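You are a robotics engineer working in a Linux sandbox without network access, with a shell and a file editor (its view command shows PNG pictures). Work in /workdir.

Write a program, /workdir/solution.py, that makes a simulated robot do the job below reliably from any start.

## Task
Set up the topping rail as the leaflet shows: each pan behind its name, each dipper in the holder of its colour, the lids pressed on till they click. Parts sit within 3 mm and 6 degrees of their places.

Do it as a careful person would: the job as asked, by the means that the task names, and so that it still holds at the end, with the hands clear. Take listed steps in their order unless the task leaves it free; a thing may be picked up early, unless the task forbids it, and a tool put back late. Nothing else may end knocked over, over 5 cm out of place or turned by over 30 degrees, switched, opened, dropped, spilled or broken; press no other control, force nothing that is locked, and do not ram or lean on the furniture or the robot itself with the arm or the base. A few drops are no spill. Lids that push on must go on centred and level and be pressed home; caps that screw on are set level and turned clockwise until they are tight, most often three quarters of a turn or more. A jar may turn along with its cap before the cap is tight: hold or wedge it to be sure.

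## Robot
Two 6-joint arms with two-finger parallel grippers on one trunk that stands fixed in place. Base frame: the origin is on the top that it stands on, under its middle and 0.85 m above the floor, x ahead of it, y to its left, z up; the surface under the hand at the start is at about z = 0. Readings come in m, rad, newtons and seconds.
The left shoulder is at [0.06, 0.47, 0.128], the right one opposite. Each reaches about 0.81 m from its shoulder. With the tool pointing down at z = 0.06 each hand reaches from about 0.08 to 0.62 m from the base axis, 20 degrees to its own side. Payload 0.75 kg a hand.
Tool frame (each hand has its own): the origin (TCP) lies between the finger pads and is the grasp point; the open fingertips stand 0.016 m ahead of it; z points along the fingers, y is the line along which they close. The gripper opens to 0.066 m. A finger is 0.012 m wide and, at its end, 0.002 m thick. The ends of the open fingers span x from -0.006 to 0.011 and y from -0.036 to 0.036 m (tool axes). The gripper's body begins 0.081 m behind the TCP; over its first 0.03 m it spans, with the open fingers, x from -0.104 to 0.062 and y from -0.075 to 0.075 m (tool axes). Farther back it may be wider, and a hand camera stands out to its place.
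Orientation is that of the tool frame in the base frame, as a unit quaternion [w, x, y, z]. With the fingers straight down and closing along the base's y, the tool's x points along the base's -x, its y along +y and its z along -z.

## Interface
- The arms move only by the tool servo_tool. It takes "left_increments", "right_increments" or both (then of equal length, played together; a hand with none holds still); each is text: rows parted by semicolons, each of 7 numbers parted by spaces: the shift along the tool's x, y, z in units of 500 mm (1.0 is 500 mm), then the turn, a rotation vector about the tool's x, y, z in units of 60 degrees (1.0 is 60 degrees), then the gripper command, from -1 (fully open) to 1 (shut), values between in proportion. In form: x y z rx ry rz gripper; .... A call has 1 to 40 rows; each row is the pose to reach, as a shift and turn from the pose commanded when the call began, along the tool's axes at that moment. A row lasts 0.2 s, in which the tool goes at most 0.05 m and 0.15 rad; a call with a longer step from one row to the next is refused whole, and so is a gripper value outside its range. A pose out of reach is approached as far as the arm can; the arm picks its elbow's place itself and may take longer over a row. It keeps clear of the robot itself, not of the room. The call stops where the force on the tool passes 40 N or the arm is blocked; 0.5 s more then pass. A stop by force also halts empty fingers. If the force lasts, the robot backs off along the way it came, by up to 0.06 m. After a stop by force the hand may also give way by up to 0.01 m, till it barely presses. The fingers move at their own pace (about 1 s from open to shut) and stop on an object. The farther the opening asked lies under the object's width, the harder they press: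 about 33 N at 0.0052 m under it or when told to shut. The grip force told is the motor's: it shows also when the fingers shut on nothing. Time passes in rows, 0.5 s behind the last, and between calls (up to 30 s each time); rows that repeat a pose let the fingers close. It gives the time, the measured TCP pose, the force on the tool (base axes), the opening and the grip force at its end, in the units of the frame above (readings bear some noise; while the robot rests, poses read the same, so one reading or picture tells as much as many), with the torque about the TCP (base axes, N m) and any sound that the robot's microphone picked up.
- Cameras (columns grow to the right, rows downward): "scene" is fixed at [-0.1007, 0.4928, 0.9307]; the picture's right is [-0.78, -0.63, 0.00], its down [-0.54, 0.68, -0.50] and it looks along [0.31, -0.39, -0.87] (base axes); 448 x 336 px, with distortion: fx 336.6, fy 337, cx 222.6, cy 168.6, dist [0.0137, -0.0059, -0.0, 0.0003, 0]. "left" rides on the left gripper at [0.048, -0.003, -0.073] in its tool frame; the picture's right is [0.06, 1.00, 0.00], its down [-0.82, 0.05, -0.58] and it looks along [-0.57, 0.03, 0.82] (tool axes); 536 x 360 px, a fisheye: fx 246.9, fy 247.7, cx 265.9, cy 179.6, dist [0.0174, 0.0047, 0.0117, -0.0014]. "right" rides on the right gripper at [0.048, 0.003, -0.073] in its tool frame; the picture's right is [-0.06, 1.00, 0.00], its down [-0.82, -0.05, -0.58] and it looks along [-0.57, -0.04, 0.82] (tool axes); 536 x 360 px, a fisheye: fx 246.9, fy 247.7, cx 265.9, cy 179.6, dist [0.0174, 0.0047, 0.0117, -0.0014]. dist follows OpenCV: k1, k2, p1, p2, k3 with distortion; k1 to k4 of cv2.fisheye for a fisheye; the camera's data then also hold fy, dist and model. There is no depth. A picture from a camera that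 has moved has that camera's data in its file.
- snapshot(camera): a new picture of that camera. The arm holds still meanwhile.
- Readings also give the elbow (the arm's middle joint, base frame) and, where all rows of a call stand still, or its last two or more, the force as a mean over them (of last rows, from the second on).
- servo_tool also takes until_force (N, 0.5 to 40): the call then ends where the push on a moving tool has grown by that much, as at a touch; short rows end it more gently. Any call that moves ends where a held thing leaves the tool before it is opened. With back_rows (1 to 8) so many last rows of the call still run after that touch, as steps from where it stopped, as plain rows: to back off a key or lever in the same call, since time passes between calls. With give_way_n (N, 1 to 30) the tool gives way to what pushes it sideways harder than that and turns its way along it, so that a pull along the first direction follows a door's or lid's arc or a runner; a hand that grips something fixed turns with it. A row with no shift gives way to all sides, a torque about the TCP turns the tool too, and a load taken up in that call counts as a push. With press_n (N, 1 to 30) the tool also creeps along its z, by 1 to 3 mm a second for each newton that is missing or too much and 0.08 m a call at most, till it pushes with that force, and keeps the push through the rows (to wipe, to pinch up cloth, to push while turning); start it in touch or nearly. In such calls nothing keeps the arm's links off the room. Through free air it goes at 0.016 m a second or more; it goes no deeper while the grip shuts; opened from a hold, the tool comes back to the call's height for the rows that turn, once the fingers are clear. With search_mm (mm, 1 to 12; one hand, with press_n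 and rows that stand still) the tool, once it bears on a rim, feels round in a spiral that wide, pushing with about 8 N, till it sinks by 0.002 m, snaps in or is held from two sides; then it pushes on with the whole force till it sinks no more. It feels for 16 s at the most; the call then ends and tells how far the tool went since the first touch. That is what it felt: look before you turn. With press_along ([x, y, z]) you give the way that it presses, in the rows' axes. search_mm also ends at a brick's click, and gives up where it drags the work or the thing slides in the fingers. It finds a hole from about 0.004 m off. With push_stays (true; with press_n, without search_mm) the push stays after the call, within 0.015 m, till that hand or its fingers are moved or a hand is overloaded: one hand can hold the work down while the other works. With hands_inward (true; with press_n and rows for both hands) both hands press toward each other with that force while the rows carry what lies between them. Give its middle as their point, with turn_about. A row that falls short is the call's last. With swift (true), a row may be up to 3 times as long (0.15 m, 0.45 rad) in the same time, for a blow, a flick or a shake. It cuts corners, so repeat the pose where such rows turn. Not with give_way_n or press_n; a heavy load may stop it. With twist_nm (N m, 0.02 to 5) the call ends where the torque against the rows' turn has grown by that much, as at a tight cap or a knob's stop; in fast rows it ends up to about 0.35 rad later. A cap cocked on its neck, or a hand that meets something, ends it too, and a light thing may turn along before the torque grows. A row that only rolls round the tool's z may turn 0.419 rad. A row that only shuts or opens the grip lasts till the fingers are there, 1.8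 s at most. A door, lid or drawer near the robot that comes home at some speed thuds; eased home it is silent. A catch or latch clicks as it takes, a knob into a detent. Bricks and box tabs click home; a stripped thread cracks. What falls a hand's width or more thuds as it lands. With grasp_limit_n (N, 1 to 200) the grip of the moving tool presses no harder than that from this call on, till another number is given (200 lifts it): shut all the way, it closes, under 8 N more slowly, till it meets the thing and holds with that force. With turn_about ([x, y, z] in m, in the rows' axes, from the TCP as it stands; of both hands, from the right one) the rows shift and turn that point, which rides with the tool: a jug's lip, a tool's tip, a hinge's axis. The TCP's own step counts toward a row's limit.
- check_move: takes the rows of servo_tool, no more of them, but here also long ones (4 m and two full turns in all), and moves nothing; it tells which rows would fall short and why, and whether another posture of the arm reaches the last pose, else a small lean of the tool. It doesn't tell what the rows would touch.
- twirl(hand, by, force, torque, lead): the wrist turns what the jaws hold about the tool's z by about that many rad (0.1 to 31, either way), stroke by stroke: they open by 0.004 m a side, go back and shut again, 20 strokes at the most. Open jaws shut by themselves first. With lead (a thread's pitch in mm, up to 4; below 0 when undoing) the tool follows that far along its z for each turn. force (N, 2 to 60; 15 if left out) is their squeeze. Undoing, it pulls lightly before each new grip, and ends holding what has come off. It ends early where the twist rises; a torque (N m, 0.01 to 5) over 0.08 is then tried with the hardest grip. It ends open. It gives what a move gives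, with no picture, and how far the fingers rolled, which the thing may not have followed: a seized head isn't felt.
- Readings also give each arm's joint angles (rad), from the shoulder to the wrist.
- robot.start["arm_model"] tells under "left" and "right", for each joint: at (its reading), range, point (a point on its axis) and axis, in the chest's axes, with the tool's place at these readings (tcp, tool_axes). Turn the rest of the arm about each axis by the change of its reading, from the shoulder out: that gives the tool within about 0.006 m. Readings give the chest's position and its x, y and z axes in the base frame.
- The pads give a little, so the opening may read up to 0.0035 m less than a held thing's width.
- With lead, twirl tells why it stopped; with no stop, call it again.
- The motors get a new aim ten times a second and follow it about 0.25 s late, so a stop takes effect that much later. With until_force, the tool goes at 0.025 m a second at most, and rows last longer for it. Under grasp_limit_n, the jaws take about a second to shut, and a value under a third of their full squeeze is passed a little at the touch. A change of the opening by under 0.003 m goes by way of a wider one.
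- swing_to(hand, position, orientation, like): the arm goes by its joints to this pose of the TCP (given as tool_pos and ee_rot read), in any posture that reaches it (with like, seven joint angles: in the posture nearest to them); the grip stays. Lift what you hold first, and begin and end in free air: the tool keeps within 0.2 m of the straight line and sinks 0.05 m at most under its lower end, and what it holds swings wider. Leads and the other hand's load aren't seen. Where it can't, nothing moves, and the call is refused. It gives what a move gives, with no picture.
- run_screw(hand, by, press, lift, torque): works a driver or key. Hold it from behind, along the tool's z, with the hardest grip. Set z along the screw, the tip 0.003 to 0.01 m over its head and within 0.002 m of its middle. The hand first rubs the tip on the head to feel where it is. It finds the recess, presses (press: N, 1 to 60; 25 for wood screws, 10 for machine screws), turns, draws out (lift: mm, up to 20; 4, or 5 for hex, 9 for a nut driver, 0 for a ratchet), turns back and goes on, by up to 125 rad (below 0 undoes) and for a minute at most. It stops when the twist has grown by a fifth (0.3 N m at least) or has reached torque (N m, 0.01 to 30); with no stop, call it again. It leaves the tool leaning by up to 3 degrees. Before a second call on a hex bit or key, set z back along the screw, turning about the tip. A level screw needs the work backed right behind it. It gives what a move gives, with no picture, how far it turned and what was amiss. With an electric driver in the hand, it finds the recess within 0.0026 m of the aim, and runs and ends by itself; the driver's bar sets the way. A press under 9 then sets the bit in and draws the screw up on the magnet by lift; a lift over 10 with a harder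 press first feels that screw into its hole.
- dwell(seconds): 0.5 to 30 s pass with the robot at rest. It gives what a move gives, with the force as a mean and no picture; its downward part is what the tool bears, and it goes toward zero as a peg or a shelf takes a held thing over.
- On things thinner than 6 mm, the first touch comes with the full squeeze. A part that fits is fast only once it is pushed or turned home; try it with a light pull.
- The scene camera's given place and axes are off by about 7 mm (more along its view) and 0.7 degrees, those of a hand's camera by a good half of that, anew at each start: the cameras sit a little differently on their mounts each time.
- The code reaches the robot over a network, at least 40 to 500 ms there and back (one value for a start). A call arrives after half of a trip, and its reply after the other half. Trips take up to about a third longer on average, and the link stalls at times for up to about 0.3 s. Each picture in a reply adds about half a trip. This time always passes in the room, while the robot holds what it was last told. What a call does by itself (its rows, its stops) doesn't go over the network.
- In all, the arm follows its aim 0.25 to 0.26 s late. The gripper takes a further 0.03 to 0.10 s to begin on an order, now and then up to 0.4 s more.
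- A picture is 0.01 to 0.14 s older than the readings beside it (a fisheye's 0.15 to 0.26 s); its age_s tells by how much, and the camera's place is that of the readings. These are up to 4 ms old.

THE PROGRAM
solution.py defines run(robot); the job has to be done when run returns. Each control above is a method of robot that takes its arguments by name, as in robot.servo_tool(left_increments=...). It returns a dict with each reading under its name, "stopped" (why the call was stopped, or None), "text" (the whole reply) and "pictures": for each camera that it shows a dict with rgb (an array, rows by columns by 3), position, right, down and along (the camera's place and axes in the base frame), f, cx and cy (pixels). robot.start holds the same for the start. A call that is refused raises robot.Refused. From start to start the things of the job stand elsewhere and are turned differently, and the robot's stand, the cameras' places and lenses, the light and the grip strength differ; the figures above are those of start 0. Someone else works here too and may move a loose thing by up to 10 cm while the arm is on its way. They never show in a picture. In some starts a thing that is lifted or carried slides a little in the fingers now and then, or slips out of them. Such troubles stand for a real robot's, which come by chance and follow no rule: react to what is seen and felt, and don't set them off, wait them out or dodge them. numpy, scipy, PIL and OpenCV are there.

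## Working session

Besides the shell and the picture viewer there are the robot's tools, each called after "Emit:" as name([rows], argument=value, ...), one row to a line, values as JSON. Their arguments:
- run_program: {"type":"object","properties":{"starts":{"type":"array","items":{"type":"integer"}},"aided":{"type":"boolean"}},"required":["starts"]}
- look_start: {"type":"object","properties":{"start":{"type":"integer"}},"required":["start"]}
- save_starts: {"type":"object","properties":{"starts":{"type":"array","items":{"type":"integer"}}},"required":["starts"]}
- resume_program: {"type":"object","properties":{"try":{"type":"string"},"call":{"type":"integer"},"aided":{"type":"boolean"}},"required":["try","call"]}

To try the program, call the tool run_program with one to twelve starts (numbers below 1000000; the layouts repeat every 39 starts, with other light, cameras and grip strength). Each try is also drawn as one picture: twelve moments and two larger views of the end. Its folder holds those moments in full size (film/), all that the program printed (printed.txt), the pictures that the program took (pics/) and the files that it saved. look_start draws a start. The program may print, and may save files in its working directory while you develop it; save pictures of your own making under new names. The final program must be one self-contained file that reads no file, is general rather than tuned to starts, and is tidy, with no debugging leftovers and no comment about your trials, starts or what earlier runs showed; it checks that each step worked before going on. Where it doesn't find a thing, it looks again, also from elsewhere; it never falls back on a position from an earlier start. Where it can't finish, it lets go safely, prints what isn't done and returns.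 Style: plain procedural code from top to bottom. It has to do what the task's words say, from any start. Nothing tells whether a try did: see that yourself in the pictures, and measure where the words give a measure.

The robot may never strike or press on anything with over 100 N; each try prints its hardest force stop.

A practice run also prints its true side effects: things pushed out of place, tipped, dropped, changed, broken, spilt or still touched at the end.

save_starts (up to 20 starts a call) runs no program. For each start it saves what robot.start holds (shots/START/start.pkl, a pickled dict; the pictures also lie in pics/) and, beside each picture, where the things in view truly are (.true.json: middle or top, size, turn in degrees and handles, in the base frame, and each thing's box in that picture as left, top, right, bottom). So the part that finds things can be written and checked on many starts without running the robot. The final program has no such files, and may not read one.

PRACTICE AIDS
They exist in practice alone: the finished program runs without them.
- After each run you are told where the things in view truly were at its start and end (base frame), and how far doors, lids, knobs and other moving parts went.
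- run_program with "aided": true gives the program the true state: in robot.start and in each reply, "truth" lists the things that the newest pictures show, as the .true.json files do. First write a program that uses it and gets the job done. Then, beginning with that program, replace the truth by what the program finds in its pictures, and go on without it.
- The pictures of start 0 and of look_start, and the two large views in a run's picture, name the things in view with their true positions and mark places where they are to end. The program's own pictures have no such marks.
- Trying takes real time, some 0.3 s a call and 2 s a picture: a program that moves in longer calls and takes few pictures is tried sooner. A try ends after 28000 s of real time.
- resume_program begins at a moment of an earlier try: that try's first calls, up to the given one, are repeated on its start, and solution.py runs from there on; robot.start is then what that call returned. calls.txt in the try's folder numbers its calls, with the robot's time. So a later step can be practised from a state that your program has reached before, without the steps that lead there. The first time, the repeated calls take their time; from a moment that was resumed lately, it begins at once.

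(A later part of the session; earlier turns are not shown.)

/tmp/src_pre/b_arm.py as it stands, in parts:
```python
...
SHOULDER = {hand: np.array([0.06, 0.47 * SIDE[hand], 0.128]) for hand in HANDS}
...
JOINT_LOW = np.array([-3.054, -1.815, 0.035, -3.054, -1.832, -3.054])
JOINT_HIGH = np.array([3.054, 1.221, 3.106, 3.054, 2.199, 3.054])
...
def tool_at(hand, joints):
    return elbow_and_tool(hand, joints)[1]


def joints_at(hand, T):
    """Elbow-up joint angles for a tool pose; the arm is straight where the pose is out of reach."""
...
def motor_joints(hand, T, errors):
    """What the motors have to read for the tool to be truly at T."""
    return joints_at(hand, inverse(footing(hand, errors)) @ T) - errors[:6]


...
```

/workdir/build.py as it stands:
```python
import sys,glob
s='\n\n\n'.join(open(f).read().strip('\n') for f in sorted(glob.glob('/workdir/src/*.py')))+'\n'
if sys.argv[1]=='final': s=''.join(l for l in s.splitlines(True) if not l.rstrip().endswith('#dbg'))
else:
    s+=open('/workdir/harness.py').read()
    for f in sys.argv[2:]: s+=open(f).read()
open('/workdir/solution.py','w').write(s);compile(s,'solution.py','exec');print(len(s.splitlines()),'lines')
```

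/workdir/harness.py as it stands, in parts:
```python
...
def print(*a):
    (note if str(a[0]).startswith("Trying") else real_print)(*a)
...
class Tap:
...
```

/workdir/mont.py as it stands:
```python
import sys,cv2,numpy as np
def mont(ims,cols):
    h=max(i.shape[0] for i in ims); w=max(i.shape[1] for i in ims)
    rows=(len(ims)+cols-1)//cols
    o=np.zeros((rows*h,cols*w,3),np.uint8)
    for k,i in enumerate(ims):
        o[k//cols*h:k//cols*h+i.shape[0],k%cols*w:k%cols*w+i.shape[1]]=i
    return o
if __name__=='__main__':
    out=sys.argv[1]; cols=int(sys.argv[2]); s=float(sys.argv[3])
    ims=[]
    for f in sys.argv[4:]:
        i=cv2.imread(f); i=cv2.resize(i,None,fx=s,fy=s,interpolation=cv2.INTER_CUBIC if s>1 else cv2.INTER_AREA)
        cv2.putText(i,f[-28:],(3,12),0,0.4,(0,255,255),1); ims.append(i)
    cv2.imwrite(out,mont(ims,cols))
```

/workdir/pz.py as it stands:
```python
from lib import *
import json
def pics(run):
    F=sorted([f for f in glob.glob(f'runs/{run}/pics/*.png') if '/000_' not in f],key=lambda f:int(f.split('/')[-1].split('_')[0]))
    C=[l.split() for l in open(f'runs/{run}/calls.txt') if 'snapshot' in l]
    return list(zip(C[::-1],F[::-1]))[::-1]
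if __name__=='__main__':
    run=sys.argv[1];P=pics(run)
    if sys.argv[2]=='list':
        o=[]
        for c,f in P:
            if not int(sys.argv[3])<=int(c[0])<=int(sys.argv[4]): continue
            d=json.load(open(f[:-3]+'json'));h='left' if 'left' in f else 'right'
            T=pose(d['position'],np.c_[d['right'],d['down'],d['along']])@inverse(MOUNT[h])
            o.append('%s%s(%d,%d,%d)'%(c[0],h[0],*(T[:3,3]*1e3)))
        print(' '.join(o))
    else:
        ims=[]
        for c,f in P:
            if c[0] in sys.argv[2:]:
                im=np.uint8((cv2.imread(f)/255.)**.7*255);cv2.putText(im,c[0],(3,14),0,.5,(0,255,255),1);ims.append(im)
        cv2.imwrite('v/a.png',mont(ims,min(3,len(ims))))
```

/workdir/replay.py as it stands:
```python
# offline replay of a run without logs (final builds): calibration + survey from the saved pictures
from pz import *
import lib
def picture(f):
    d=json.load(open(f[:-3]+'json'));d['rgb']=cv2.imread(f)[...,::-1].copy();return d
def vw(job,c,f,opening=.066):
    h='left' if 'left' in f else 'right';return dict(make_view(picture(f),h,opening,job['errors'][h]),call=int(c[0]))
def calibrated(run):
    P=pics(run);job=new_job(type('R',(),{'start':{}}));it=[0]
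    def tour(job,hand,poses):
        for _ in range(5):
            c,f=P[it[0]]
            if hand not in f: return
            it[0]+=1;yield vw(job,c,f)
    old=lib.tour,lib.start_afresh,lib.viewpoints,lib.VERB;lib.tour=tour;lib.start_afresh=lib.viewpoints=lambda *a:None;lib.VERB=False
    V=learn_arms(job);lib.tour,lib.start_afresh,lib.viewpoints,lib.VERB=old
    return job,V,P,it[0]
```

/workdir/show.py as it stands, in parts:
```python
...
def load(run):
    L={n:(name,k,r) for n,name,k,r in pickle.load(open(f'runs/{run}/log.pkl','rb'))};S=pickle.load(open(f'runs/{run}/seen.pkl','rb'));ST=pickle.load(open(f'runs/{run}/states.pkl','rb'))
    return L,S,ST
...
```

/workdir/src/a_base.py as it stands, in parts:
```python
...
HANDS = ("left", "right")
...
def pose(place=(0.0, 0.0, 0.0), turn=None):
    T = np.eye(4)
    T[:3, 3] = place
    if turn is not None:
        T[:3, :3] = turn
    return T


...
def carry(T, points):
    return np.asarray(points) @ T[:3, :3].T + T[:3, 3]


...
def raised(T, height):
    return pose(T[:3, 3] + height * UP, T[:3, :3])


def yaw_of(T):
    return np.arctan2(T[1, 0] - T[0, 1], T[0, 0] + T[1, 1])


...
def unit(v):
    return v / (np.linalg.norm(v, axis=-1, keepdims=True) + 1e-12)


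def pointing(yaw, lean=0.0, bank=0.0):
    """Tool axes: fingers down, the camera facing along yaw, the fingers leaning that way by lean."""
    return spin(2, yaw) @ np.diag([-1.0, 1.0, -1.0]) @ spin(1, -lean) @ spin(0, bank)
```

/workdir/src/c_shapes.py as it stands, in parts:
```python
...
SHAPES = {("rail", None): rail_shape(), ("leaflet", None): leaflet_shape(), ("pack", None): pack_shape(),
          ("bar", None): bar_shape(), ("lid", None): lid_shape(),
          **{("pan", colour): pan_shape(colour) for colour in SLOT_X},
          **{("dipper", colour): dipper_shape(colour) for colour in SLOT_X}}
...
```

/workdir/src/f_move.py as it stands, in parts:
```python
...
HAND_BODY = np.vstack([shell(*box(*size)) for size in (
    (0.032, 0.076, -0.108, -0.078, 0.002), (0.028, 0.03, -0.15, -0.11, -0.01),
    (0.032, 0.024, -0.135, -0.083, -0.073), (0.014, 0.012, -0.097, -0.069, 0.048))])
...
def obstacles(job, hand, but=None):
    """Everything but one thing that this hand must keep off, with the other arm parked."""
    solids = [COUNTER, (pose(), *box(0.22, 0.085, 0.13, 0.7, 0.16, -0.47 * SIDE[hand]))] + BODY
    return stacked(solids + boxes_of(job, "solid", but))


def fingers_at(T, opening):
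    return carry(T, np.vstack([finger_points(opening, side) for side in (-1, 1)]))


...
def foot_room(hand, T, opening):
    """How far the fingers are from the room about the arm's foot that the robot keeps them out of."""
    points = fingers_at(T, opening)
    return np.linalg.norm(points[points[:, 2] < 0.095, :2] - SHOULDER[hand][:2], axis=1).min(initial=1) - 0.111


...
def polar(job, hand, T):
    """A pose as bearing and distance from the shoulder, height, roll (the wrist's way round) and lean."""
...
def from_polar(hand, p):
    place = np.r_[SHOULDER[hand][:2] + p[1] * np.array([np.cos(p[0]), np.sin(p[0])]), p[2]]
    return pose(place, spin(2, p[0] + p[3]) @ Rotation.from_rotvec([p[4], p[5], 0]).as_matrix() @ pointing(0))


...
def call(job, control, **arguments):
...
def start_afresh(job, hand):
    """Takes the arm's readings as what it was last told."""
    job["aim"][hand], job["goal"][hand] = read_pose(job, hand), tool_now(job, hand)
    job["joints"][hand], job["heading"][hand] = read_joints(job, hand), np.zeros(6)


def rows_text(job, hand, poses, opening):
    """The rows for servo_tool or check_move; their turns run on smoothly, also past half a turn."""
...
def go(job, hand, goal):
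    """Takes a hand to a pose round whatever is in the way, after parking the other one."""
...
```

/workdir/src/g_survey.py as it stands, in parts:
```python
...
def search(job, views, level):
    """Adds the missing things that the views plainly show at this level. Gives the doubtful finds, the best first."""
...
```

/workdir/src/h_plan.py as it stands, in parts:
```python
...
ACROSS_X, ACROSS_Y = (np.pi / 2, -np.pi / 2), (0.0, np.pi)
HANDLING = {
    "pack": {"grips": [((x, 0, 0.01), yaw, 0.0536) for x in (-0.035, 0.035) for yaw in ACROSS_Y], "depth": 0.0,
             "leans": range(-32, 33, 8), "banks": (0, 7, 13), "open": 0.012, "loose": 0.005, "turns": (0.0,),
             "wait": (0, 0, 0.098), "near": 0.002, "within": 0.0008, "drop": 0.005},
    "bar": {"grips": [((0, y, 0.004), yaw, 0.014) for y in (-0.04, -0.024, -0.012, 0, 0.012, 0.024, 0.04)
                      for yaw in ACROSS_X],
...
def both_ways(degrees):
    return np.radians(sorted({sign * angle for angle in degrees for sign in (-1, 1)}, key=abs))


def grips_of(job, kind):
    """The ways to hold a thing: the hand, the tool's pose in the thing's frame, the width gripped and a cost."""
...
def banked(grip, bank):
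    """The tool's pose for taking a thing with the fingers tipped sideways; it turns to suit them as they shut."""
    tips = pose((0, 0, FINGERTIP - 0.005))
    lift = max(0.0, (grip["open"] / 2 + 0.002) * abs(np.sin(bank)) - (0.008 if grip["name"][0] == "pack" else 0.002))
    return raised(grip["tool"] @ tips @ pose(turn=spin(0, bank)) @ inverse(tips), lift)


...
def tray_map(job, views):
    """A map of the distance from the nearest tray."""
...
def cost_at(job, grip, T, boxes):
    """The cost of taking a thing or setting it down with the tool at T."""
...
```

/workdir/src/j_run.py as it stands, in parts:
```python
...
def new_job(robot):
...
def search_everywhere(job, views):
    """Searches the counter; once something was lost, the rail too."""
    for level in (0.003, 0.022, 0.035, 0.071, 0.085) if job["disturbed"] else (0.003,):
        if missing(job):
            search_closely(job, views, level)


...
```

```bash
cd /workdir && export OMP_NUM_THREADS=1 OPENBLAS_NUM_THREADS=1 && cat > y4.py <<'E'
from replay import *
job,V,P,it=calibrated('028_start223')
print(job['errors']['right']*1e3, job['rail']['pose'][:2,3], np.degrees(yaw_of(job['rail']['pose'])))
lib.VERB=False
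more=[(c,f) for c,f in P[it:] if int(c[0])<110]
V+=[vw(job,c,f) for c,f in more]
job['rail']; search_everywhere.__globals__['look_at']=lambda *a:[]
search(job,V,0.003)
job['trays']=tray_map(job,V)
for t in job['things']: print(t['kind'],t['colour'],t['pose'][:3,3]*1e3,np.degrees(yaw_of(t['pose'])))
pickle.dump(({k:v for k,v in job.items() if k not in('robot','reading')}),open('j223.pkl','wb'))
E
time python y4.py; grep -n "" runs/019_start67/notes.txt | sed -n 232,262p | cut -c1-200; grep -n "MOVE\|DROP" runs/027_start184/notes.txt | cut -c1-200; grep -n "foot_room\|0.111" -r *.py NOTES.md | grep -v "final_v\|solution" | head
```

```text
[ 10.31   1.     0.66 -11.39 -15.27  26.87  -2.76  -2.25  -1.29   3.59  -0.2    0.22  -0.78   1.21   0.69  -0.54  -0.01] [ 0.26 -0.05] -20.366754824807593
rail None [264.98 -46.79   0.  ] -20.366754824807593
leaflet None [508.36 -49.38   3.76] -93.06232368066611
pan black [397.58 197.4    6.84] 97.72364990368911
pan yellow [229.75 320.96   6.9 ] 93.65160555248718
pan red [384.87 325.95   6.78] 96.9795825437133
pack None [265.8  226.3    8.19] 4.402079709278677
pack None [ 36.84 198.62   1.32] 123.08464321398174
lid None [ 377.4  -474.84    7.88] 93.79816076736327
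lid None [ 368.86 -353.11    7.33] 93.68850306067209
lid None [ 238.44 -478.23    7.51] 41.41258428017178
dipper black [ 217.95 -310.12    5.87] -88.81229903498237
dipper yellow [ 279.93 -304.78    6.71] -87.27596948466862
dipper red [ 156.64 -314.26    6.17] -86.42600026103081
bar None [ 212.03 -369.75    4.64] 94.01410247190461
bar None [  66.77 -344.33    1.82] 85.55503693126495
232:rail 280 0.87 [ 0.5 -0.6  0.4 -0.7 -0.1 -2.7]
233:RESULT bar 280 4 0.81 [ 0.1  0.7  0.2  0.5 -0.2  6.3] 0.84 [  0.3   0.8   0.6  -9.4 -19.1   5.1]
234:plan bar [6.1]
235:relay [6.1 6.1 6.2 6.3 6.3 6.3 6.3 6.4 6.4 6.4 6.8 6.9 7.  7.1 7.1 7.2 7.2 7.2 7.2 7.2] 10
236:MOVE bar right call 281 [  65.5 -346.7   -1.2] to [45.  27.3 71. ] tool [  0.  -18.2  20.4] [-0.  -0.2 -1. ] bank -26
237:locate bar 284 0.86 [-0.1  0.9  0.5  0.1  3.5  1.2] [  65.5 -345.7   -0.7]
238:  settle 285 [-2.7 -1.1  0.4 -5.  12.1 -2.8] [ 1.5 -1.4  0.  13.6  5.1 -6.6]
239:  settle 286 [-0.4 -0.6  0.1  8.6 -4.   0.5] [ 5.7 -9.2  5.9 -1.6 -4.   7.7]
240:locate bar 287 0.85 [ 0.5  1.2  0.9  1.5  6.3 -4.3] [  66.1 -345.5   -0.3]
241:  down [-1.2 -0.5  0.2  4.9  5.7  2. ]
242:locate bar 289 0.87 [ 0.6  0.6  0.5  0.6  2.9 -3.1] [  66.6 -344.9    0.2]
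243:shut 0.0144 30.7
244:hold bar 292 0.80 [ 0.4  0.3  3.4 22.1 39.  -3. ]
245:  went 295 [-1.6  0.3  0.   4.3  4.5 -0.2]
246:hold bar 296 0.79 [ 0.2 -0.1  0.   0.  -0.3  0.9]
247:rail 296 0.86 [-0.3  0.3  0.2  0.1  1.   0.9]
248:line up 0 [ -1.4   0.6 -17.1   5.1   4.7   1.9]
249:  settle 297 [-1.7 -1.3 -3.  -3.2  4.4 -5.8] [ 1.3 -2.4 13.4  0.9 -6.1  7. ]
250:  settle 298 [ 0.4  0.3 -0.7 -1.3  0.5  1.1] [-0.3  3.1 -3.   0.1  1.2 -1.5]
251:  settle 299 [ 0.2 -0.2  0.3 -1.2  0.7 -2.3] [-0.3  0.5 -2.  -0.4  2.9  2.1]
252:hold bar 300 0.79 [ 0.1 -0.   0.1 -0.2  1.3  1.4]
253:rail 300 0.87 [ 0.   0.2 -0.1 -0.1  0.5  0.4]
254:line up 1 [ 0.2 -0.   0.4 -3.1  1.   0.2]
255:  down [-0.7 -0.6 -4.6 -7.8  4.6 -3.5] [2.8, 4.3, 11.3]
256:hold bar 302 0.77 [-0.6 -0.2  0.6 -1.5  8.6  6.4]
257:  high 4.713044495966684
258:rail 305 0.86 [-0.1 -0.2  0.3 -1.   0.2 -0.6]
259:rail 307 0.85 [-0.5 -0.5 -0.1 -0.9  0.6  1.3]
260:rail 309 0.87 [-0.6 -0.2  0.1 -0.1  0.6  0.8]
261:rail 312 0.88 [-0.2 -0.2  0.2 -0.2  0.8 -0.7]
262:RESULT bar 312 4 0.89 [0.1 0.9 0.2 0.  0.3 8.6] 0.90 [ 0.3 -0.6  1.3 -8.7 27.2 11. ]
114:MOVE pack left call 117 [264.8 226.1   7.5] to [-62.6  27.3   6. ] tool [41.8  0.  26.3] [-0.3  0.  -1. ] bank 7
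120:MOVE pack left call 125 [265.2 226.7   7.7] to [-62.6  27.3   6. ] tool [39.7  0.  26.3] [-0.1  0.  -1. ] bank 7
133:MOVE pack left call 149 [265.5 226.8   7.7] to [-62.6  27.3   6. ] tool [-39.7   0.   26.3] [ 0.1 -0.  -1. ] bank 0
166:MOVE pack right call 185 [ 35.5 198.    0.6] to [62.6 27.3  6. ] tool [-39.2   0.   28.1] [ 0.4  0.  -0.9] bank 0
175:DROP 200 {'going': True, 'kind': np.str_('pack'), 'nth': 0, 'share': 0.9596244213053671, 'done': True} [ 77.7  20.  146.6   2.8  17.3   1.5]
real	0m54.148s
user	0m53.652s
sys	0m0.567s
```

```bash
cd /workdir && export OMP_NUM_THREADS=1 OPENBLAS_NUM_THREADS=1 && cat > exp8.py <<'E'

def run(robot):
    tap = Tap(robot, 296)
    job = new_job(tap); job.update(pickle.load(open("/workdir/j223.pkl", "rb")))
    for t in job["things"]: t["shape"] = SHAPES[t["kind"], t["colour"]]
    for h in HANDS: start_afresh(job, h)
    hand, out, rng = "right", [], np.random.default_rng(1)
    bar = [t for t in job["things"] if t["kind"] == "bar"][1]
    go(job, hand, pose((0.1, -0.3, 0.2), pointing(np.pi / 2)))
    grips = [g for g in grips_of(job, "bar") if g["hand"] == hand]
    def ask(poses, opening):
        rows = rows_text(job, hand, poses, opening)
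        return call(job, "check_move", **rows)["text"]
    for n in range(260):
        yaw = rng.uniform(-np.pi, np.pi) if n % 2 else rng.choice([0, np.pi]) + rng.normal(0, 0.3)
        r, b = rng.uniform(0.11, 0.17), np.pi / 2 + rng.uniform(-0.4, 0.4)
        axes = pointing(yaw, rng.uniform(-0.4, 0.4), rng.uniform(-0.55, 0.55))
        T = pose(np.r_[SHOULDER[hand][:2] + r * np.array([np.cos(b), np.sin(b)]), rng.uniform(0.012, 0.1)], axes)
        j = joints_at(hand, T)
        if (j < JOINT_LOW + 0.05).any() or (j > JOINT_HIGH - 0.05).any(): continue
        opening = rng.choice([0.014, 0.025, 0.045])
        out_T = pose(T[:3, 3] + 0.07 * np.array([np.cos(b), np.sin(b), 0]), axes)
        a, c = polar(job, hand, job["goal"][hand]), polar(job, hand, raised(out_T, 0.1))
        way = [from_polar(hand, p) for p in np.linspace(a, c, 6)[1:]] + [out_T, T]
        out.append((T, opening, ask(way, opening)))
    pickle.dump(out, open("reach.pkl", "wb"))
    print(len(out)); print(out[0][2]); print(out[1][2])
E
python build.py dev exp8.py
```

```text
2114 lines
```

Emit:
resume_program(try="028_start223", call=296, aided=true)

```text
start 223: the program ran to its end; ended at 748 s after 248 calls; force stops 0; side effects: none; picture: runs/029_start223/film.png
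truly, at the start (base frame, m): topping rail middle [0.266, -0.049, 0.043], turned -21.0 degrees; tapioca pan middle [0.399, 0.196, 0.033], turned -82.0 degrees; dipper middle [0.219, -0.312, 0.064], turned -87.0 degrees; mango jelly pan middle [0.231, 0.32, 0.033], turned -86.0 degrees; dipper middle [0.281, -0.308, 0.064], turned -87.0 degrees; red bean pan middle [0.387, 0.325, 0.033], turned -83.0 degrees; dipper middle [0.157, -0.316, 0.064], turned -87.0 degrees; ice pack middle [0.266, 0.225, 0.017], turned -176.0 degrees; support bar middle [0.211, -0.37, 0.013], turned -87.0 degrees; ice pack middle [0.036, 0.2, 0.011], turned 122.0 degrees; support bar middle [0.066, -0.345, 0.007], turned -95.0 degrees; pan lid middle [0.368, -0.356, 0.02], turned -87.0 degrees; pan lid middle [0.376, -0.478, 0.02], turned -87.0 degrees; pan lid middle [0.237, -0.48, 0.02], turned 41.0 degrees; left topping tray middle [0.313, 0.258, 0.005], turned -84.0 degrees; topping rail leaflet middle [0.605, -0.058, 0.133], turned -93.0 degrees
truly, at the end (base frame, m): topping rail middle [0.266, -0.049, 0.043], turned -21.0 degrees; tapioca pan middle [0.399, 0.196, 0.033], turned -82.0 degrees; dipper middle [0.219, -0.312, 0.064], turned -87.0 degrees; mango jelly pan middle [0.231, 0.32, 0.033], turned -86.0 degrees; dipper middle [0.281, -0.308, 0.064], turned -87.0 degrees; red bean pan middle [0.387, 0.325, 0.033], turned -83.0 degrees; dipper middle [0.157, -0.316, 0.064], turned -87.0 degrees; ice pack middle [0.217, -0.002, 0.017], turned -21.0 degrees; support bar middle [0.234, -0.007, 0.078], turned -20.0 degrees; ice pack middle [0.337, -0.045, 0.017], turned -20.0 degrees; support bar middle [0.066, -0.345, 0.007], turned -95.0 degrees; pan lid middle [0.368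, -0.356, 0.02], turned -87.0 degrees; pan lid middle [0.376, -0.478, 0.02], turned -87.0 degrees; pan lid middle [0.237, -0.48, 0.02], turned 41.0 degrees; right topping tray middle [0.284, -0.411, 0.005], turned -87.0 degrees; water pitcher lid middle [0.566, 0.488, 0.288], turned -111.0 degrees
truly, parts that move: coffee scale power key slides from 0 (shut) to 2 (open) mm: -0 at the start, -0 to -0 on the way, -0 at the end; middle bench drawer slides from 0 (shut) to 340 (open) mm: 0 at the start, 0 to 0 on the way, 0 at the end
246
right hand would fall short: row 7 (row 7: the arm would meet the robot's body; short by 0.041 m and 0.0 rad; no clear posture reaches the last pose from here)
right hand would fall short: row 7 (row 7: the arm would meet the robot's body; short by 0.017 m and 0.0 rad; no clear posture reaches the last pose from here; it does with the tool turned by [-0.436, 0.279, -0.105] rad about the base axes)
```

```bash
cd /workdir && export OMP_NUM_THREADS=1 OPENBLAS_NUM_THREADS=1 && cat > y5.py <<'E'
from lib import *
import re
O=pickle.load(open('runs/029_start223/reach.pkl','rb'))
R=[]
for T,op,tx in O:
    m=re.search(r'short: rows? ([\d, ]+).*?short by ([\d.]+) m and ([\d.]+)',tx)
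    b=np.arctan2(*(T[:2,3]-SHOULDER['right'][:2])[::-1]);u=np.array([np.cos(b),np.sin(b),0])
    f=fingers_at(T,op);rf=np.linalg.norm(f[:,:2]-SHOULDER['right'][:2],axis=1)
    hb=carry(T,HAND_BODY);rb=np.linalg.norm(hb[:,:2]-SHOULDER['right'][:2],axis=1)
    R.append((T[2,3]*1e3,np.degrees(b),foot_room('right',T,op)*1e3,rf.min()*1e3,f[rf.argmin(),2]*1e3,rb.min()*1e3,hb[rb.argmin(),2]*1e3,op*1e3,float(m[2])*1e3 if m else 0,m[1] if m else '',re.findall(r'row \d+: ([^;]*)',tx)[:1]))
R.sort(key=lambda r:r[2])
for r in R:
    if -12<r[2]<25 and (r[8]>0 or r[2]<4): print(np.round(r[:9]),r[9],r[10] if r[10] and 'body' not in r[10][0] else '')
print([np.round(r[:9]) for r in R if r[2]>=25 and r[8]>0])
E
python y5.py
```

```text
[ 85.  70. -12.  62. 153.  29. 135.  14.   0.]  
[ 74.  78. -12.  91. 127.   4. 175.  25.  29.] 7  
[ 78.  94. -10.  82. 151.  45. 180.  25.  27.] 7  
[ 50. 101. -10.  99. 108.  71. 144.  25.  30.] 7  
[ 60.  74. -10.  93. 124.  52. 151.  25.  12.] 7  
[ 55.  82. -10.  97. 122.  69. 154.  45.   0.]  
[ 88.  89. -10.  96. 125.  65. 186.  25.  21.] 7  
[ 64.  73.  -9. 102.  63.  99. 171.  45.   8.] 7  
[ 64.  86.  -9.  95. 123.  66. 161.  25.   0.]  
[ 56.  94.  -9. 102.  88.  87. 150.  45.  11.] 7  
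[ 31.  70.  -9. 102.  91.  86. 129.  45.   7.] 7  
[ 77. 106.  -8.  96. 131.  59. 189.  14.  20.] 7  
[ 51.  69.  -8. 103.  95.  61. 120.  14.  17.] 7  
[ 20. 103.  -8. 103.  57.  72. 109.  45.  27.] 7  
[ 90. 106.  -8.  98. 129.  80. 188.  45.  19.] 7  
[ 67.  86.  -8. 103.  94.  90. 167.  25.  16.] 7  
[ 38. 110.  -8. 103.  93.  78. 114.  25.  27.] 7  
[ 75. 111.  -8.  83. 156.  46. 150.  45.   0.]  
[ 26. 105.  -7. 104.  52.  77. 121.  14.  31.] 7  
[ 76.  90.  -7.  90. 124.  52. 155.  14.  16.] 7  
[ 59.  68.  -7. 100. 108.  79. 126.  45.   7.] 7  
[ 50.  92.  -7. 103. 104.  65. 141.  14.  25.] 7  
[ 88. 110.  -7.  93. 131.  59. 168.  25.  25.] 7  
[ 50.  76.  -7. 103. 102.  68. 157.  25.   8.] 7  
[ 55.  98.  -7. 103. 103.  73. 140.  25.  21.] 7  
[ 35.  88.  -7. 104.  91.  86. 125.  14.  10.] 7  
[ 68.  86.  -6. 102. 108.  10. 147.  45.  43.] 7  
[ 75.  99.  -6.  80. 142.  50. 176.  25.  15.] 7  
[ 24. 103.  -6. 105.  60.  77. 107.  25.  21.] 7  
[ 41.  68.  -6. 105. 101.  69. 127.  25.  17.] 7  
[ 36.  77.  -6. 104. 112.  61. 111.  14.  18.] 7  
[ 35.  74.  -5. 104.  95.  56. 120.  14.  13.] 7  
[ 64.  96.  -5. 106. 105.  90. 163.  45.  10.] 7  
[ 89. 102.  -5.  88. 152.  79. 192.  45.   0.]  
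[ 80.  90.  -4. 101. 137.  39. 187.  45.   0.]  
[ 87.  87.  -4. 105. 129.  36. 192.  45.   3.] 7  
[ 40.  86.  -4. 107.  67.  84. 142.  14.  19.] 7  
[ 50.  96.  -4. 107.  88.  71. 142.  14.  28.] 7  
[ 82.  84.  -3.  95. 137.  74. 172.  45.   0.]  
[ 33.  89.  -3. 108.  23.  86. 138.  14.  21.] 7  
[ 98. 109.  -3. 108. 129.  85. 206.  14.   0.]  
[ 17.  90.  -3. 108.  64.  73.  99.  14.  15.] 7  
[ 30.  88.  -2. 109.  69.  89. 135.  25.  13.] 7  
[ 96.  78.  -2.  79. 147.  56. 175.  45.   0.]  
[ 38.  85.  -1. 109. 115.  67. 114.  14.  19.] 7  
[ 94.  77.  -1.  99. 150.  84. 184.  25.   3.] 7  
[ 90. 100.  -0.  85. 153.  41. 176.  25.  16.] 7  
[ 41.  69.   0. 108. 105.  62. 130.  14.  11.] 7  
[ 86.  93.   0.  94. 164.  56. 166.  25.  19.] 7  
[ 31. 100.   1. 112.  72.  92. 121.  45.   9.] 7  
[ 91.  93.   1. 112. 124. 103. 194.  45.   4.] 7  
[ 29. 104.   1. 112.  85.  95. 105.  25.   6.] 7  
[ 29. 105.   1. 112.  74.  89. 111.  45.   7.] 7  
[ 26. 103.   1. 112.  84.  71. 109.  14.  23.] 7  
[ 50.  88.   2. 113.  42. 105. 154.  25.   9.] 7  
[ 63. 113.   2. 103. 128.  54. 151.  14.  24.] 7  
[ 45.  85.   3. 110. 113.  81. 147.  25.   3.] 7  
[ 72.  94.   3. 108. 122.  68. 157.  14.  18.] 7  
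[ 87. 106.   3.  92. 133.  54. 151.  45.   4.] 7  
[ 61.  67.   3. 110. 122.  91. 143.  45.   0.]  
[ 71. 109.   3. 100. 143.  53. 169.  14.  24.] 7  
[ 82. 103.   4. 107. 134.  74. 176.  14.  18.] 7  
[ 98.  81.   4.  75. 163.  30. 184.  25.   6.] 7  
[ 84. 102.   4. 101. 152.  60. 185.  25.  13.] 7  
[ 44. 110.   4. 115.  88.  92.  94.  14.   6.] 7  
[ 87.  79.   5.  80. 145.  32. 194.  14.   6.] 7  
[ 35.  73.   7. 118.  67.  89. 132.  14.   9.] 7  
[ 49. 110.   8. 110. 116.  33. 151.  25.  17.] 7  
[ 50.  92.   8. 119.  85.  94. 148.  25.   9.] 7  
[ 83. 105.   8.  94. 137.  75. 170.  14.  17.] 7  
[ 73. 103.   9. 107. 145.  64. 170.  25.   7.] 7  
[ 65. 100.  10. 120. 105.  86. 141.  14.   7.] 7  
[ 15. 110.  10. 121.  88.  97. 108.  45.   7.] 7  
[ 27.  94.  11. 122.  84.  96. 118.  14.  10.] 7  
[ 89. 104.  11. 104. 148.  65. 174.  14.  13.] 7  
[ 80. 104.  12.  98. 135.  54. 154.  25.   9.] 7  
[ 88.  99.  12. 123.  77. 105. 189.  14.   9.] 7  
[ 95.  96.  13.  97. 164.  56. 196.  25.   5.] 7  
[ 94. 108.  13.  77. 146.  39. 157.  14.  20.] 7  
[ 60. 112.  14. 125.  54.  67. 171.  45.   4.] 5, 6  ['joint 6 at its end (1 is at the shoulder)']
[ 78. 110.  16. 114. 157.  76. 189.  25.   6.] 7  
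[ 36. 107.  16. 126. 115.  82. 146.  14.  14.] 7  
[ 25. 103.  16. 127.  99.  83. 130.  14.  12.] 7  
[ 88. 110.  18.  95. 154.  53. 177.  14.   9.] 7  
[]
```

```bash
cd /workdir && export OMP_NUM_THREADS=1 OPENBLAS_NUM_THREADS=1 && cat > y6.py <<'E'
from lib import *
import re
from scipy.optimize import least_squares
O=pickle.load(open('runs/029_start223/reach.pkl','rb'))
S=SHOULDER['right']*[1,1,0]
D=[]
for T,op,tx in O:
    if 'joint' in tx: continue
    m=re.search(r'short: rows? ([\d, ]+).*?short by ([\d.]+) m and ([\d.]+)',tx)
    b=np.arctan2(*(T[:2,3]-S[:2])[::-1]);u=np.array([np.cos(b),np.sin(b),0])
    if m and m[1].strip()!='7': continue
    s=float(m[2]) if m else 0
    D.append((pose(T[:3,3]+s*u-S,T[:3,:3]),op,s>0))
print(len(D),sum(d[2] for d in D))
print(sorted(float(m[1]) for T,op,tx in O if (m:=re.search(r'short by ([\d.]+)',tx)))[:60])
F=[fingers_at(T,op) for T,op,_ in D];H=[carry(T,HAND_BODY) for T,op,_ in D];B=np.array([d[2] for d in D])
def seg(P,a,b):
    t=np.clip((P-a)@(b-a)/((b-a)@(b-a)),0,1);return np.linalg.norm(P-a-t[:,None]*(b-a),axis=1)
def cyl(P,c,r,h):
    q=np.c_[np.linalg.norm(P[:,:2]-c,axis=1)-r,P[:,2]-h];return np.linalg.norm(np.maximum(q,0),axis=1)+np.minimum(q.max(1),0)
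def bx(P,lo,hi):
    q=np.maximum(lo-P,P-hi);return np.linalg.norm(np.maximum(q,0),axis=1)+np.minimum(q.max(1),0)
models={'capsule':(lambda P,p:seg(P,p[:3],p[3:6])-p[6],[-.08,0,.04,0,0,.04,.11]),
 'cyl':(lambda P,p:cyl(P,p[:2],p[2],p[3])-p[4],[0,0,.1,.07,.015]),
 'box':(lambda P,p:bx(P,np.r_[-.2,-p[1],-1],p[:3])-p[3],[.08,.08,.06,.03])}
for name,(f,p0) in models.items():
  for use in ('F','FH'):
    def res(p):
        d=np.array([min(f(a,p).min(),f(h,p).min()+p[-1] if use=='FH' else 1) for a,h in zip(F,H)])
        return np.where(B,d,np.minimum(d,0))*1e3
    r=least_squares(res,np.r_[p0,0],loss='soft_l1',f_scale=2,x_scale=.01)
    print(name,use,r.x*1e3,np.percentile(np.abs(res(r.x)[B]),[50,75,90,99]),np.sort(res(r.x)[~B])[:5])
E
python y6.py
```

```text
229 168
[0.003, 0.003, 0.003, 0.004, 0.004, 0.004, 0.005, 0.005, 0.006, 0.006, 0.006, 0.006, 0.006, 0.006, 0.006, 0.007, 0.007, 0.007, 0.007, 0.007, 0.007, 0.007, 0.007, 0.007, 0.008, 0.008, 0.008, 0.008, 0.009, 0.009, 0.009, 0.009, 0.009, 0.009, 0.009, 0.009, 0.009, 0.009, 0.01, 0.01, 0.01, 0.01, 0.011, 0.011, 0.011, 0.012, 0.012, 0.012, 0.012, 0.013, 0.013, 0.013, 0.013, 0.013, 0.014, 0.014, 0.014, 0.014, 0.015, 0.015]
capsule F [-90.52   6.87 -13.02 -10.2   47.21  59.07  81.11   0.  ] [ 6.21  9.3  14.6  24.64] [-16.85 -16.06 -14.37 -13.1  -12.92]
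capsule FH [-56.31 -30.92 -11.94 -10.35  47.5   60.65  77.61  18.03] [ 5.12  9.02 11.92 15.69] [-14.56 -13.49 -11.81 -10.41 -10.17]
cyl F [-13.46  43.53 100.07  96.59 -14.58   0.  ] [ 4.48  8.17 12.52 22.5 ] [-14.27 -13.08 -11.32 -11.28 -10.91]
cyl FH [ -7.37  38.09 105.97 116.32 -22.08  14.32] [ 4.38  7.47 10.49 16.27] [-12.18 -11.84 -10.8  -10.02 -10.01]
box F [ 52.76 138.89  97.66 -15.66   0.  ] [ 5.2   8.51 13.56 22.96] [-13.21 -11.97 -11.78 -10.97 -10.62]
box FH [14.19 83.15 80.37 35.09 16.71] [ 5.13  9.29 13.25 20.64] [-20.18 -19.82 -17.99 -16.62 -15.65]
```

```bash
cd /workdir && export OMP_NUM_THREADS=1 OPENBLAS_NUM_THREADS=1 && cat > y7.py <<'E'
from lib import *
import re
from scipy.optimize import least_squares
O=pickle.load(open('runs/029_start223/reach.pkl','rb'))
S=SHOULDER['right']*[1,1,0]
D=[]
for T,op,tx in O:
    if 'joint' in tx: continue
    m=re.search(r'short: rows? ([\d, ]+).*?short by ([\d.]+) m and ([\d.]+)',tx)
    if m and m[1].strip()!='7': continue
    D.append((pose(T[:3,3]-S,T[:3,:3]),op,float(m[2]) if m else 0,float(m[3]) if m else 0))
print(sorted(d[3] for d in D)[-20:])
s=np.array([d[2] for d in D]);B=s>0;Ts=np.array([d[0] for d in D]);ops=np.array([d[1] for d in D])
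U=unit(Ts[:,:3,3]*[1,1,0])
def seg(P,a,b):
    t=np.clip((P-a)@(b-a)/((b-a)@(b-a)),0,1);return np.linalg.norm(P-a-t[...,None]*(b-a),axis=-1)
def cyl(P,c,r,h):
    q=np.stack([np.linalg.norm(P[...,:2]-c,axis=-1)-r,P[...,2]-h],-1);return np.linalg.norm(np.maximum(q,0),axis=-1)+np.minimum(q.max(-1),0)
def bx(P,lo,hi):
    q=np.maximum(lo-P,P-hi);return np.linalg.norm(np.maximum(q,0),axis=-1)+np.minimum(q.max(-1),0)
models={'capsule':(lambda P,p:seg(P,p[:3],p[3:6]),[-.08,0,.04,0,0,.04],.11),
 'cyl':(lambda P,p:cyl(P,p[:2],p[2],p[3]),[0,0,.1,.07],.02),
 'box':(lambda P,p:bx(P,np.r_[-.2,-p[1],-1],p[:3]),[.08,.08,.06],.03)}
for along in (0,1):
 for name,(f,p0,r0) in models.items():
    # hand: chains of spheres; finger chain (mirrored, moving with opening), cross bar, camera
    def res(p):
        n=len(p0);q=p[n:];t=np.linspace(0,1,6)[:,None]
        d=[]
        for sg in (-1,1):
            a=np.c_[np.full(len(D),q[0]),sg*(q[1]+q[8]*ops/2),np.full(len(D),q[2])];b=np.c_[np.full(len(D),q[3]),sg*(q[4]+q[8]*ops/2),np.full(len(D),q[5])]
            P=a[:,None]+(b-a)[:,None]*t[None]
            W=np.einsum('nij,nkj->nki',Ts[:,:3,:3],P)+(Ts[:,:3,3]+along*s[:,None]*U)[:,None]
            d.append((f(W,p[:n])-(q[6]+(q[7]-q[6])*t[:,0])).min(1))
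        P=np.array([[q[9],y*q[10],q[11]] for y in np.linspace(-1,1,7)]+[[q[13],0,q[14]]])
        W=np.einsum('nij,kj->nki',Ts[:,:3,:3],P)+(Ts[:,:3,3]+along*s[:,None]*U)[:,None]
        d.append((f(W,p[:n])-np.r_[[q[12]]*7,q[15]]).min(1))
        d=np.min(d,0)+(1-along)*s
        return np.r_[np.where(B,d,np.minimum(d+.003,0))*1e3,(p-x0)*30]
    x0=np.r_[p0,0,.005,0,0,.012,-.06,r0,r0+.01,1,0,.06,-.09,r0+.01,.05,-.08,r0+.01]
    r=least_squares(res,x0,loss='soft_l1',f_scale=1,x_scale=.01)
    e=res(r.x)[:len(D)]
    print(along,name,np.round(r.x*1e3),np.percentile(np.abs(e[B]),[50,75,90,99]),np.sort(e[~B])[:5])
E
python y7.py
```

```text
[0.0, 0.0, 0.0, 0.0, 0.0, 0.0, 0.0, 0, 0.0, 0.0, 0, 0.0, 0, 0.0, 0.0, 0.0, 0.0, 0, 0, 0.0]
0 capsule [-70. -23.  49. -16.   3.  56.   6.  19. -12.   9.  16. -75. 126. 140. 919.  -2.  21. -84. 161.  44. -87. 128.] [ 3.84  6.37  9.31 16.24] [-19.16  -9.71  -7.08  -6.62  -5.39]
0 cyl [-20. -44.  87.  74.   5.  33.  -7.  -3.  19. -78.  78. 113. 111.  15. 148. -63.  15.  50. -80.  30.] [ 2.58  5.1   8.45 13.83] [-13.91  -8.98  -6.82  -6.13  -5.61]
0 box [  5.  27.  69.   6.  31.  -8.  -9.  14. -77.  88. 119. 842.   3.  73. -88.  87.   6. -83. 133.] [ 3.77  6.79 11.04 19.15] [-16.17 -12.47 -11.42  -8.8   -7.33]
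1 capsule [ -77.  -12.   59.  -16.   19.   50.    6.   18.   -9.  -50.    2. -111.  111.  121.  967.   -2.   23.  -81.  144.   55.  -99.  110.] [ 3.72  5.85  9.08 14.29] [-9.9  -4.23 -3.82 -3.54 -2.96]
1 cyl [-18. -12. 167. 121.   7.  20.   1.  -1.  23. -63. -28.  -8.  68.  -6.  40. -88. -11.  43. -75. -30.] [1.65 3.72 5.49 9.32] [-4.69 -1.59 -1.59 -1.22 -0.27]
1 box [ 33. 107.  88.   6.  21. -10. -13. -10. -98.  15.  53. 973.  -2.  51. -85.  26.  33. -61.  25.] [ 4.12  7.52 10.5  16.91] [-8.9  -6.59 -5.92 -5.22 -4.13]
```

```bash
cd /workdir && export OMP_NUM_THREADS=1 OPENBLAS_NUM_THREADS=1 && cat > exp8.py <<'E'

def run(robot):
    tap = Tap(robot, 296)
    job = new_job(tap); job.update(pickle.load(open("/workdir/j223.pkl", "rb")))
    for t in job["things"]: t["shape"] = SHAPES[t["kind"], t["colour"]]
    for h in HANDS: start_afresh(job, h)
    hand, out = "right", []
    bar = [t for t in job["things"] if t["kind"] == "bar"][1]
    job["things"] = [t for t in job["things"] if t["kind"] != "bar" or t is bar]
    go(job, hand, pose((0.1, -0.25, 0.2), pointing(np.pi / 2)))
    HANDLING["bar"]["grips"] = [((0, y, 0.004), yaw, 0.014) for y in (-0.05, -0.04, -0.024, 0, 0.024, 0.04, 0.05) for yaw in ACROSS_X]
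    grips = [g for g in grips_of(job, "bar") if g["hand"] == hand]
    boxes = {hand: obstacles(job, hand, bar)}
    for g in grips:
        for bank in both_ways((0, 10, 20, 26, 33)):
            T = bar["pose"] @ banked(g, bank)
            c = cost_at(job, g, T, boxes)
            if c == np.inf or foot_room(hand, T, g["open"]) < -0.004: continue
            u = unit((T[:3, 3] - SHOULDER[hand]) * [1, 1, 0])
            shifted = lambda s: pose(T[:3, 3] + s * u, T[:3, :3])
            a, b = polar(job, hand, job["goal"][hand]), polar(job, hand, raised(shifted(0.06), 0.1))
            way = [from_polar(hand, p) for p in np.linspace(a, b, 6)[1:]] + [shifted(0.05), shifted(-0.02), shifted(0.05), raised(shifted(0.05), 0.055), raised(shifted(-0.02), 0.055)]
            rows = rows_text(job, hand, [tool_at(hand, motor_joints(hand, P, job["errors"][hand])) for P in way], g["open"])
            out.append((g["name"], bank, c, T, call(job, "check_move", **rows)["text"]))
    pickle.dump(out, open("reach.pkl", "wb"))
    print(len(out)); print(out[0][-1])
E
python build.py dev exp8.py
```

```text
2113 lines
```

Emit:
resume_program(try="028_start223", call=296, aided=true)

```text
start 223: the program ran to its end; ended at 739 s after 186 calls; force stops 0; side effects: none; picture: runs/030_start223/film.png
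truly, at the start (base frame, m): topping rail middle [0.266, -0.049, 0.043], turned -21.0 degrees; tapioca pan middle [0.399, 0.196, 0.033], turned -82.0 degrees; dipper middle [0.219, -0.312, 0.064], turned -87.0 degrees; mango jelly pan middle [0.231, 0.32, 0.033], turned -86.0 degrees; dipper middle [0.281, -0.308, 0.064], turned -87.0 degrees; red bean pan middle [0.387, 0.325, 0.033], turned -83.0 degrees; dipper middle [0.157, -0.316, 0.064], turned -87.0 degrees; ice pack middle [0.266, 0.225, 0.017], turned -176.0 degrees; support bar middle [0.211, -0.37, 0.013], turned -87.0 degrees; ice pack middle [0.036, 0.2, 0.011], turned 122.0 degrees; support bar middle [0.066, -0.345, 0.007], turned -95.0 degrees; pan lid middle [0.368, -0.356, 0.02], turned -87.0 degrees; pan lid middle [0.376, -0.478, 0.02], turned -87.0 degrees; pan lid middle [0.237, -0.48, 0.02], turned 41.0 degrees; left topping tray middle [0.313, 0.258, 0.005], turned -84.0 degrees; topping rail leaflet middle [0.605, -0.058, 0.133], turned -93.0 degrees
truly, at the end (base frame, m): topping rail middle [0.266, -0.049, 0.043], turned -21.0 degrees; tapioca pan middle [0.399, 0.196, 0.033], turned -82.0 degrees; dipper middle [0.219, -0.312, 0.064], turned -87.0 degrees; mango jelly pan middle [0.231, 0.32, 0.033], turned -86.0 degrees; dipper middle [0.281, -0.308, 0.064], turned -87.0 degrees; red bean pan middle [0.387, 0.325, 0.033], turned -83.0 degrees; dipper middle [0.157, -0.316, 0.064], turned -87.0 degrees; ice pack middle [0.217, -0.002, 0.017], turned -21.0 degrees; support bar middle [0.234, -0.007, 0.078], turned -20.0 degrees; ice pack middle [0.337, -0.045, 0.017], turned -20.0 degrees; support bar middle [0.066, -0.345, 0.007], turned -95.0 degrees; pan lid middle [0.368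, -0.356, 0.02], turned -87.0 degrees; pan lid middle [0.376, -0.478, 0.02], turned -87.0 degrees; pan lid middle [0.237, -0.48, 0.02], turned 41.0 degrees; water pitcher lid middle [0.566, 0.488, 0.288], turned -111.0 degrees; right topping tray middle [0.284, -0.411, 0.005], turned -87.0 degrees
184
right hand would fall short: row 7, 8, 10 (row 7: the arm would meet the robot's body; short by 0.039 m and 0.0 rad; no clear posture reaches the last pose from here)
```

```bash
cd /workdir && export OMP_NUM_THREADS=1 OPENBLAS_NUM_THREADS=1 && cat > y8.py <<'E'
from lib import *
import re
O=pickle.load(open('runs/030_start223/reach.pkl','rb'))
R=[]
for name,bank,c,T,tx in O:
    m=re.search(r'short: rows? ([\d, ]+)\(row (\d+): ([^;]*); short by ([\d.]+) m',tx)
    R.append((20-float(m[4])*1e3 if m else 20,name[2][1]*1e3,np.degrees(name[3]),np.degrees(name[4]),np.degrees(bank),c,foot_room('right',T,.025)*1e3,m[1] if m else '',m[3][:12] if m else ''))
R.sort(key=lambda r:-r[0])
for r in R[:70]: print(np.round(r[:7],1),*r[7:])
E
python y8.py
```

```text
[ -6.  -24.   90.    0.  -33.    3.1   0.9] 7, 10  the arm woul
[ -6.   50.   90.  -36.  -33.    0.6  12.1] 7, 10  the arm woul
[ -6.   50.  -90.   36.   33.    0.   12.1] 7, 10  the arm woul
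[ -7.  -50.   90.  -36.  -33.    2.2   5.3] 7, 10  the arm woul
[ -7.  -50.   90.  -24.  -33.    1.9   6. ] 7, 10  the arm woul
[ -7.  -50.  -90.   24.   33.    2.3   6.2] 7, 10  the arm woul
[ -7.  -50.  -90.   36.   33.    1.6   5.6] 7, 10  the arm woul
[ -7.  -40.   90.  -36.  -33.    2.8   3.2] 7, 10  the arm woul
[ -7.  -40.   90.  -24.  -33.    2.2   3.4] 7, 10  the arm woul
[ -7.  -40.   90.  -12.  -33.    2.4   3.7] 7, 10  the arm woul
[ -7.  -40.  -90.   24.   33.    2.5   3.4] 7, 10  the arm woul
[ -7.  -40.  -90.   36.   33.    2.2   3.2] 7, 10  the arm woul
[ -7.  -24.   90.  -12.  -33.    2.8   0.7] 7, 10  the arm woul
[ -8.  -24.   90.  -24.  -33.    2.9   0.6] 7, 10  the arm woul
[ -8.   50.   90.  -24.  -33.    0.2  11.2] 7, 10  the arm woul
[ -8.   50.  -90.   24.   33.    0.2  11.2] 7, 10  the arm woul
[ -8.   50.  -90.   36.   20.    0.3  10.8] 7, 10  the arm woul
[ -8.   50.  -90.   36.   26.    0.2  11.3] 7, 10  the arm woul
[ -9.  -50.  -90.   24.   26.    3.5   2. ] 7, 10  the arm woul
[ -9.  -40.   90.  -12.  -26.    3.    1.4] 7, 10  the arm woul
[ -9.  -24.  -90.   24.   33.    3.    0.6] 7, 10  the arm woul
[ -9.   50.   90.  -36.  -20.    0.4  10.8] 7, 10  the arm woul
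[ -9.   50.   90.  -36.  -26.    0.4  11.3] 7, 10  the arm woul
[ -9.   50.   90.  -24.  -26.    0.4  10.5] 7, 10  the arm woul
[ -9.   50.   90.  -12.  -33.    0.4  10.3] 7, 10  the arm woul
[ -9.   50.  -90.   12.   33.    0.4  10.3] 7, 10  the arm woul
[ -9.   50.  -90.   24.   26.    0.4  10.5] 7, 10  the arm woul
[-10.  -50.   90.  -24.  -26.    3.    1.6] 7, 10  the arm woul
[-10.  -24.   90.  -36.  -33.    3.4   0.5] 7, 10  the arm woul
[-10.  -24.   90.    0.  -26.    3.2   0.6] 7, 10  the arm woul
[-10.  -24.  -90.   36.   33.    2.9   0.5] 7, 10  the arm woul
[-11.    0.   90.   12.  -33.    3.1  -0.1] 7, 10  the arm woul
[-11.   40.   90.  -36.  -33.    1.5   8.1] 7, 10  the arm woul
[-11.   40.  -90.   36.   33.    1.    8.1] 7, 10  the arm woul
[-11.   50.   90.  -24.  -20.    0.5  10.2] 7, 10  the arm woul
[-11.   50.   90.  -12.  -26.    0.6   9.8] 7, 10  the arm woul
[-11.   50.   90.    0.  -33.    0.6   9.5] 7, 10  the arm woul
[-11.   50.   90.   12.  -33.    0.8   8.9] 7, 10  the arm woul
[-11.   50.   90.   24.  -33.    1.    7.9] 7, 10  the arm woul
[-11.   50.   90.   36.  -33.    1.3   6.8] 7, 10  the arm woul
[-11.   50.  -90.  -12.   33.    1.1   8.7] 7, 10  the arm woul
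[-11.   50.  -90.    0.   33.    0.6   9.5] 7, 10  the arm woul
[-11.   50.  -90.   12.   26.    0.6   9.6] 7, 10  the arm woul
[-11.   50.  -90.   24.   20.    0.6   9.8] 7, 10  the arm woul
[-12.  -50.  -90.   36.   26.    2.7   1.4] 7, 10  the arm woul
[-12.  -40.  -90.   24.   26.    3.2   1.1] 7, 10  the arm woul
[-12.   40.   90.  -36.  -26.    1.4   7.4] 7, 10  the arm woul
[-12.   40.   90.   24.  -33.    1.7   5. ] 7, 10  the arm woul
[-12.   40.   90.   36.  -33.    2.    4.7] 7, 10  the arm woul
[-12.   40.  -90.   24.   26.    1.3   6.7] 7, 10  the arm woul
[-12.   40.  -90.   36.   20.    1.3   6.9] 7, 10  the arm woul
[-12.   40.  -90.   36.   26.    1.2   7.4] 7, 10  the arm woul
[-12.   50.   90.  -36.  -10.    0.6   9.8] 7, 10  the arm woul
[-12.   50.   90.    0.  -26.    1.2   7.5] 7, 10  the arm woul
[-13.  -50.   90.  -36.  -26.    3.    1.1] 7, 10  the arm woul
[-13.  -50.   90.  -12.  -20.    5.3  -2.6] 7, 10  the arm woul
[-13.  -40.   90.  -24.  -26.    2.8   1. ] 7, 10  the arm woul
[-13.  -40.  -90.   36.   26.    2.8   1. ] 7, 10  the arm woul
[-13.  -24.   90.  -12.  -26.    2.9   0.4] 7, 10  the arm woul
[-13.   0.  90.   0. -33.   3.  -0.] 7, 10  the arm woul
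[-13.    0.   90.   12.  -26.    3.2  -0.4] 7, 10  the arm woul
[-13.   40.   90.  -24.  -33.    1.2   7.3] 7, 10  the arm woul
[-13.   40.  -90.   12.   33.    1.4   6.6] 7, 10  the arm woul
[-13.   40.  -90.   24.   33.    1.2   7.3] 7, 10  the arm woul
[-14.  -24.   90.  -36.  -26.    3.2   0.2] 7, 10  the arm woul
[-14.  -24.   90.  -24.  -26.    2.9   0.3] 7, 10  the arm woul
[-14.  -24.  -90.   36.   26.    2.9   0.2] 7, 10  the arm woul
[-14.    0.   90.  -36.  -33.    3.6  -0. ] 7, 10  the arm woul
[-14.    0.   90.  -24.  -33.    3.   -0.1] 7, 10  the arm woul
[-14.    0.   90.  -12.  -33.    3.   -0.1] 7, 10  the arm woul
```

```bash
cd /workdir && export OMP_NUM_THREADS=1 OPENBLAS_NUM_THREADS=1 && cat > exp8.py <<'E'

def run(robot):
    tap = Tap(robot, 296)
    job = new_job(tap); job.update(pickle.load(open("/workdir/j223.pkl", "rb")))
    for t in job["things"]: t["shape"] = SHAPES[t["kind"], t["colour"]]
    for h in HANDS: start_afresh(job, h)
    hand, out, rng = "right", [], np.random.default_rng(2)
    bar = [t for t in job["things"] if t["kind"] == "bar"][1]
    job["things"] = [t for t in job["things"] if t["kind"] != "bar" or t is bar]
    go(job, hand, pose((0.1, -0.25, 0.2), pointing(np.pi / 2)))
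    HANDLING["bar"]["grips"] = [((0, y, 0.004), yaw, 0.014) for y in (-0.05, -0.04, -0.024, 0, 0.024, 0.04, 0.05) for yaw in ACROSS_X]
    grips = [g for g in grips_of(job, "bar") if g["hand"] == hand]
    boxes = {hand: obstacles(job, hand, bar)}
    def probe(T, opening, shifts, tag):
        u = unit((T[:3, 3] - SHOULDER[hand]) * [1, 1, 0])
        shifted = lambda s: pose(T[:3, 3] + s * u, T[:3, :3])
        a, b = polar(job, hand, job["goal"][hand]), polar(job, hand, raised(shifted(shifts[0] + 0.03), 0.1))
        way = [from_polar(hand, p) for p in np.linspace(a, b, 5)[1:]] + [shifted(s) for s in shifts]
        motor = [tool_at(hand, motor_joints(hand, P, job["errors"][hand])) for P in way]
        out.append((tag, T, opening, shifts, motor[4:], call(job, "check_move", **rows_text(job, hand, motor, opening))["text"]))
    for g in grips:
        for bank in both_ways((0, 10, 20, 26, 33)):
            T = bar["pose"] @ banked(g, bank)
            c = cost_at(job, g, T, boxes)
            if c == np.inf or foot_room(hand, T, g["open"]) < -0.004: continue
            probe(T, g["open"], np.r_[0.05, 0.03, np.arange(0.02, -0.0201, -0.00125)], (g["name"], bank, c))
    for n in range(400):
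        yaw, b = rng.uniform(-np.pi, np.pi), rng.uniform(-0.6, 2.0)
        axes = pointing(yaw, rng.uniform(-0.5, 0.5), rng.uniform(-0.55, 0.55) * (n % 2))
        T = pose(np.r_[SHOULDER[hand][:2] + 0.1 * np.array([np.cos(b), np.sin(b)]), rng.uniform(0.012, 0.05) if n % 3 else rng.uniform(0.05, 0.14)], axes)
        j = joints_at(hand, T)
        if (j < JOINT_LOW + 0.15).any() or (j > JOINT_HIGH - 0.1).any(): continue
        probe(T, rng.choice([0.014, 0.025, 0.045, 0.066]), np.linspace(0.0875, 0, 36), None)
    pickle.dump(out, open("reach.pkl", "wb"))
    print(len(out)); print(out[0][-1])
E
python build.py dev exp8.py
```

```text
2122 lines
```

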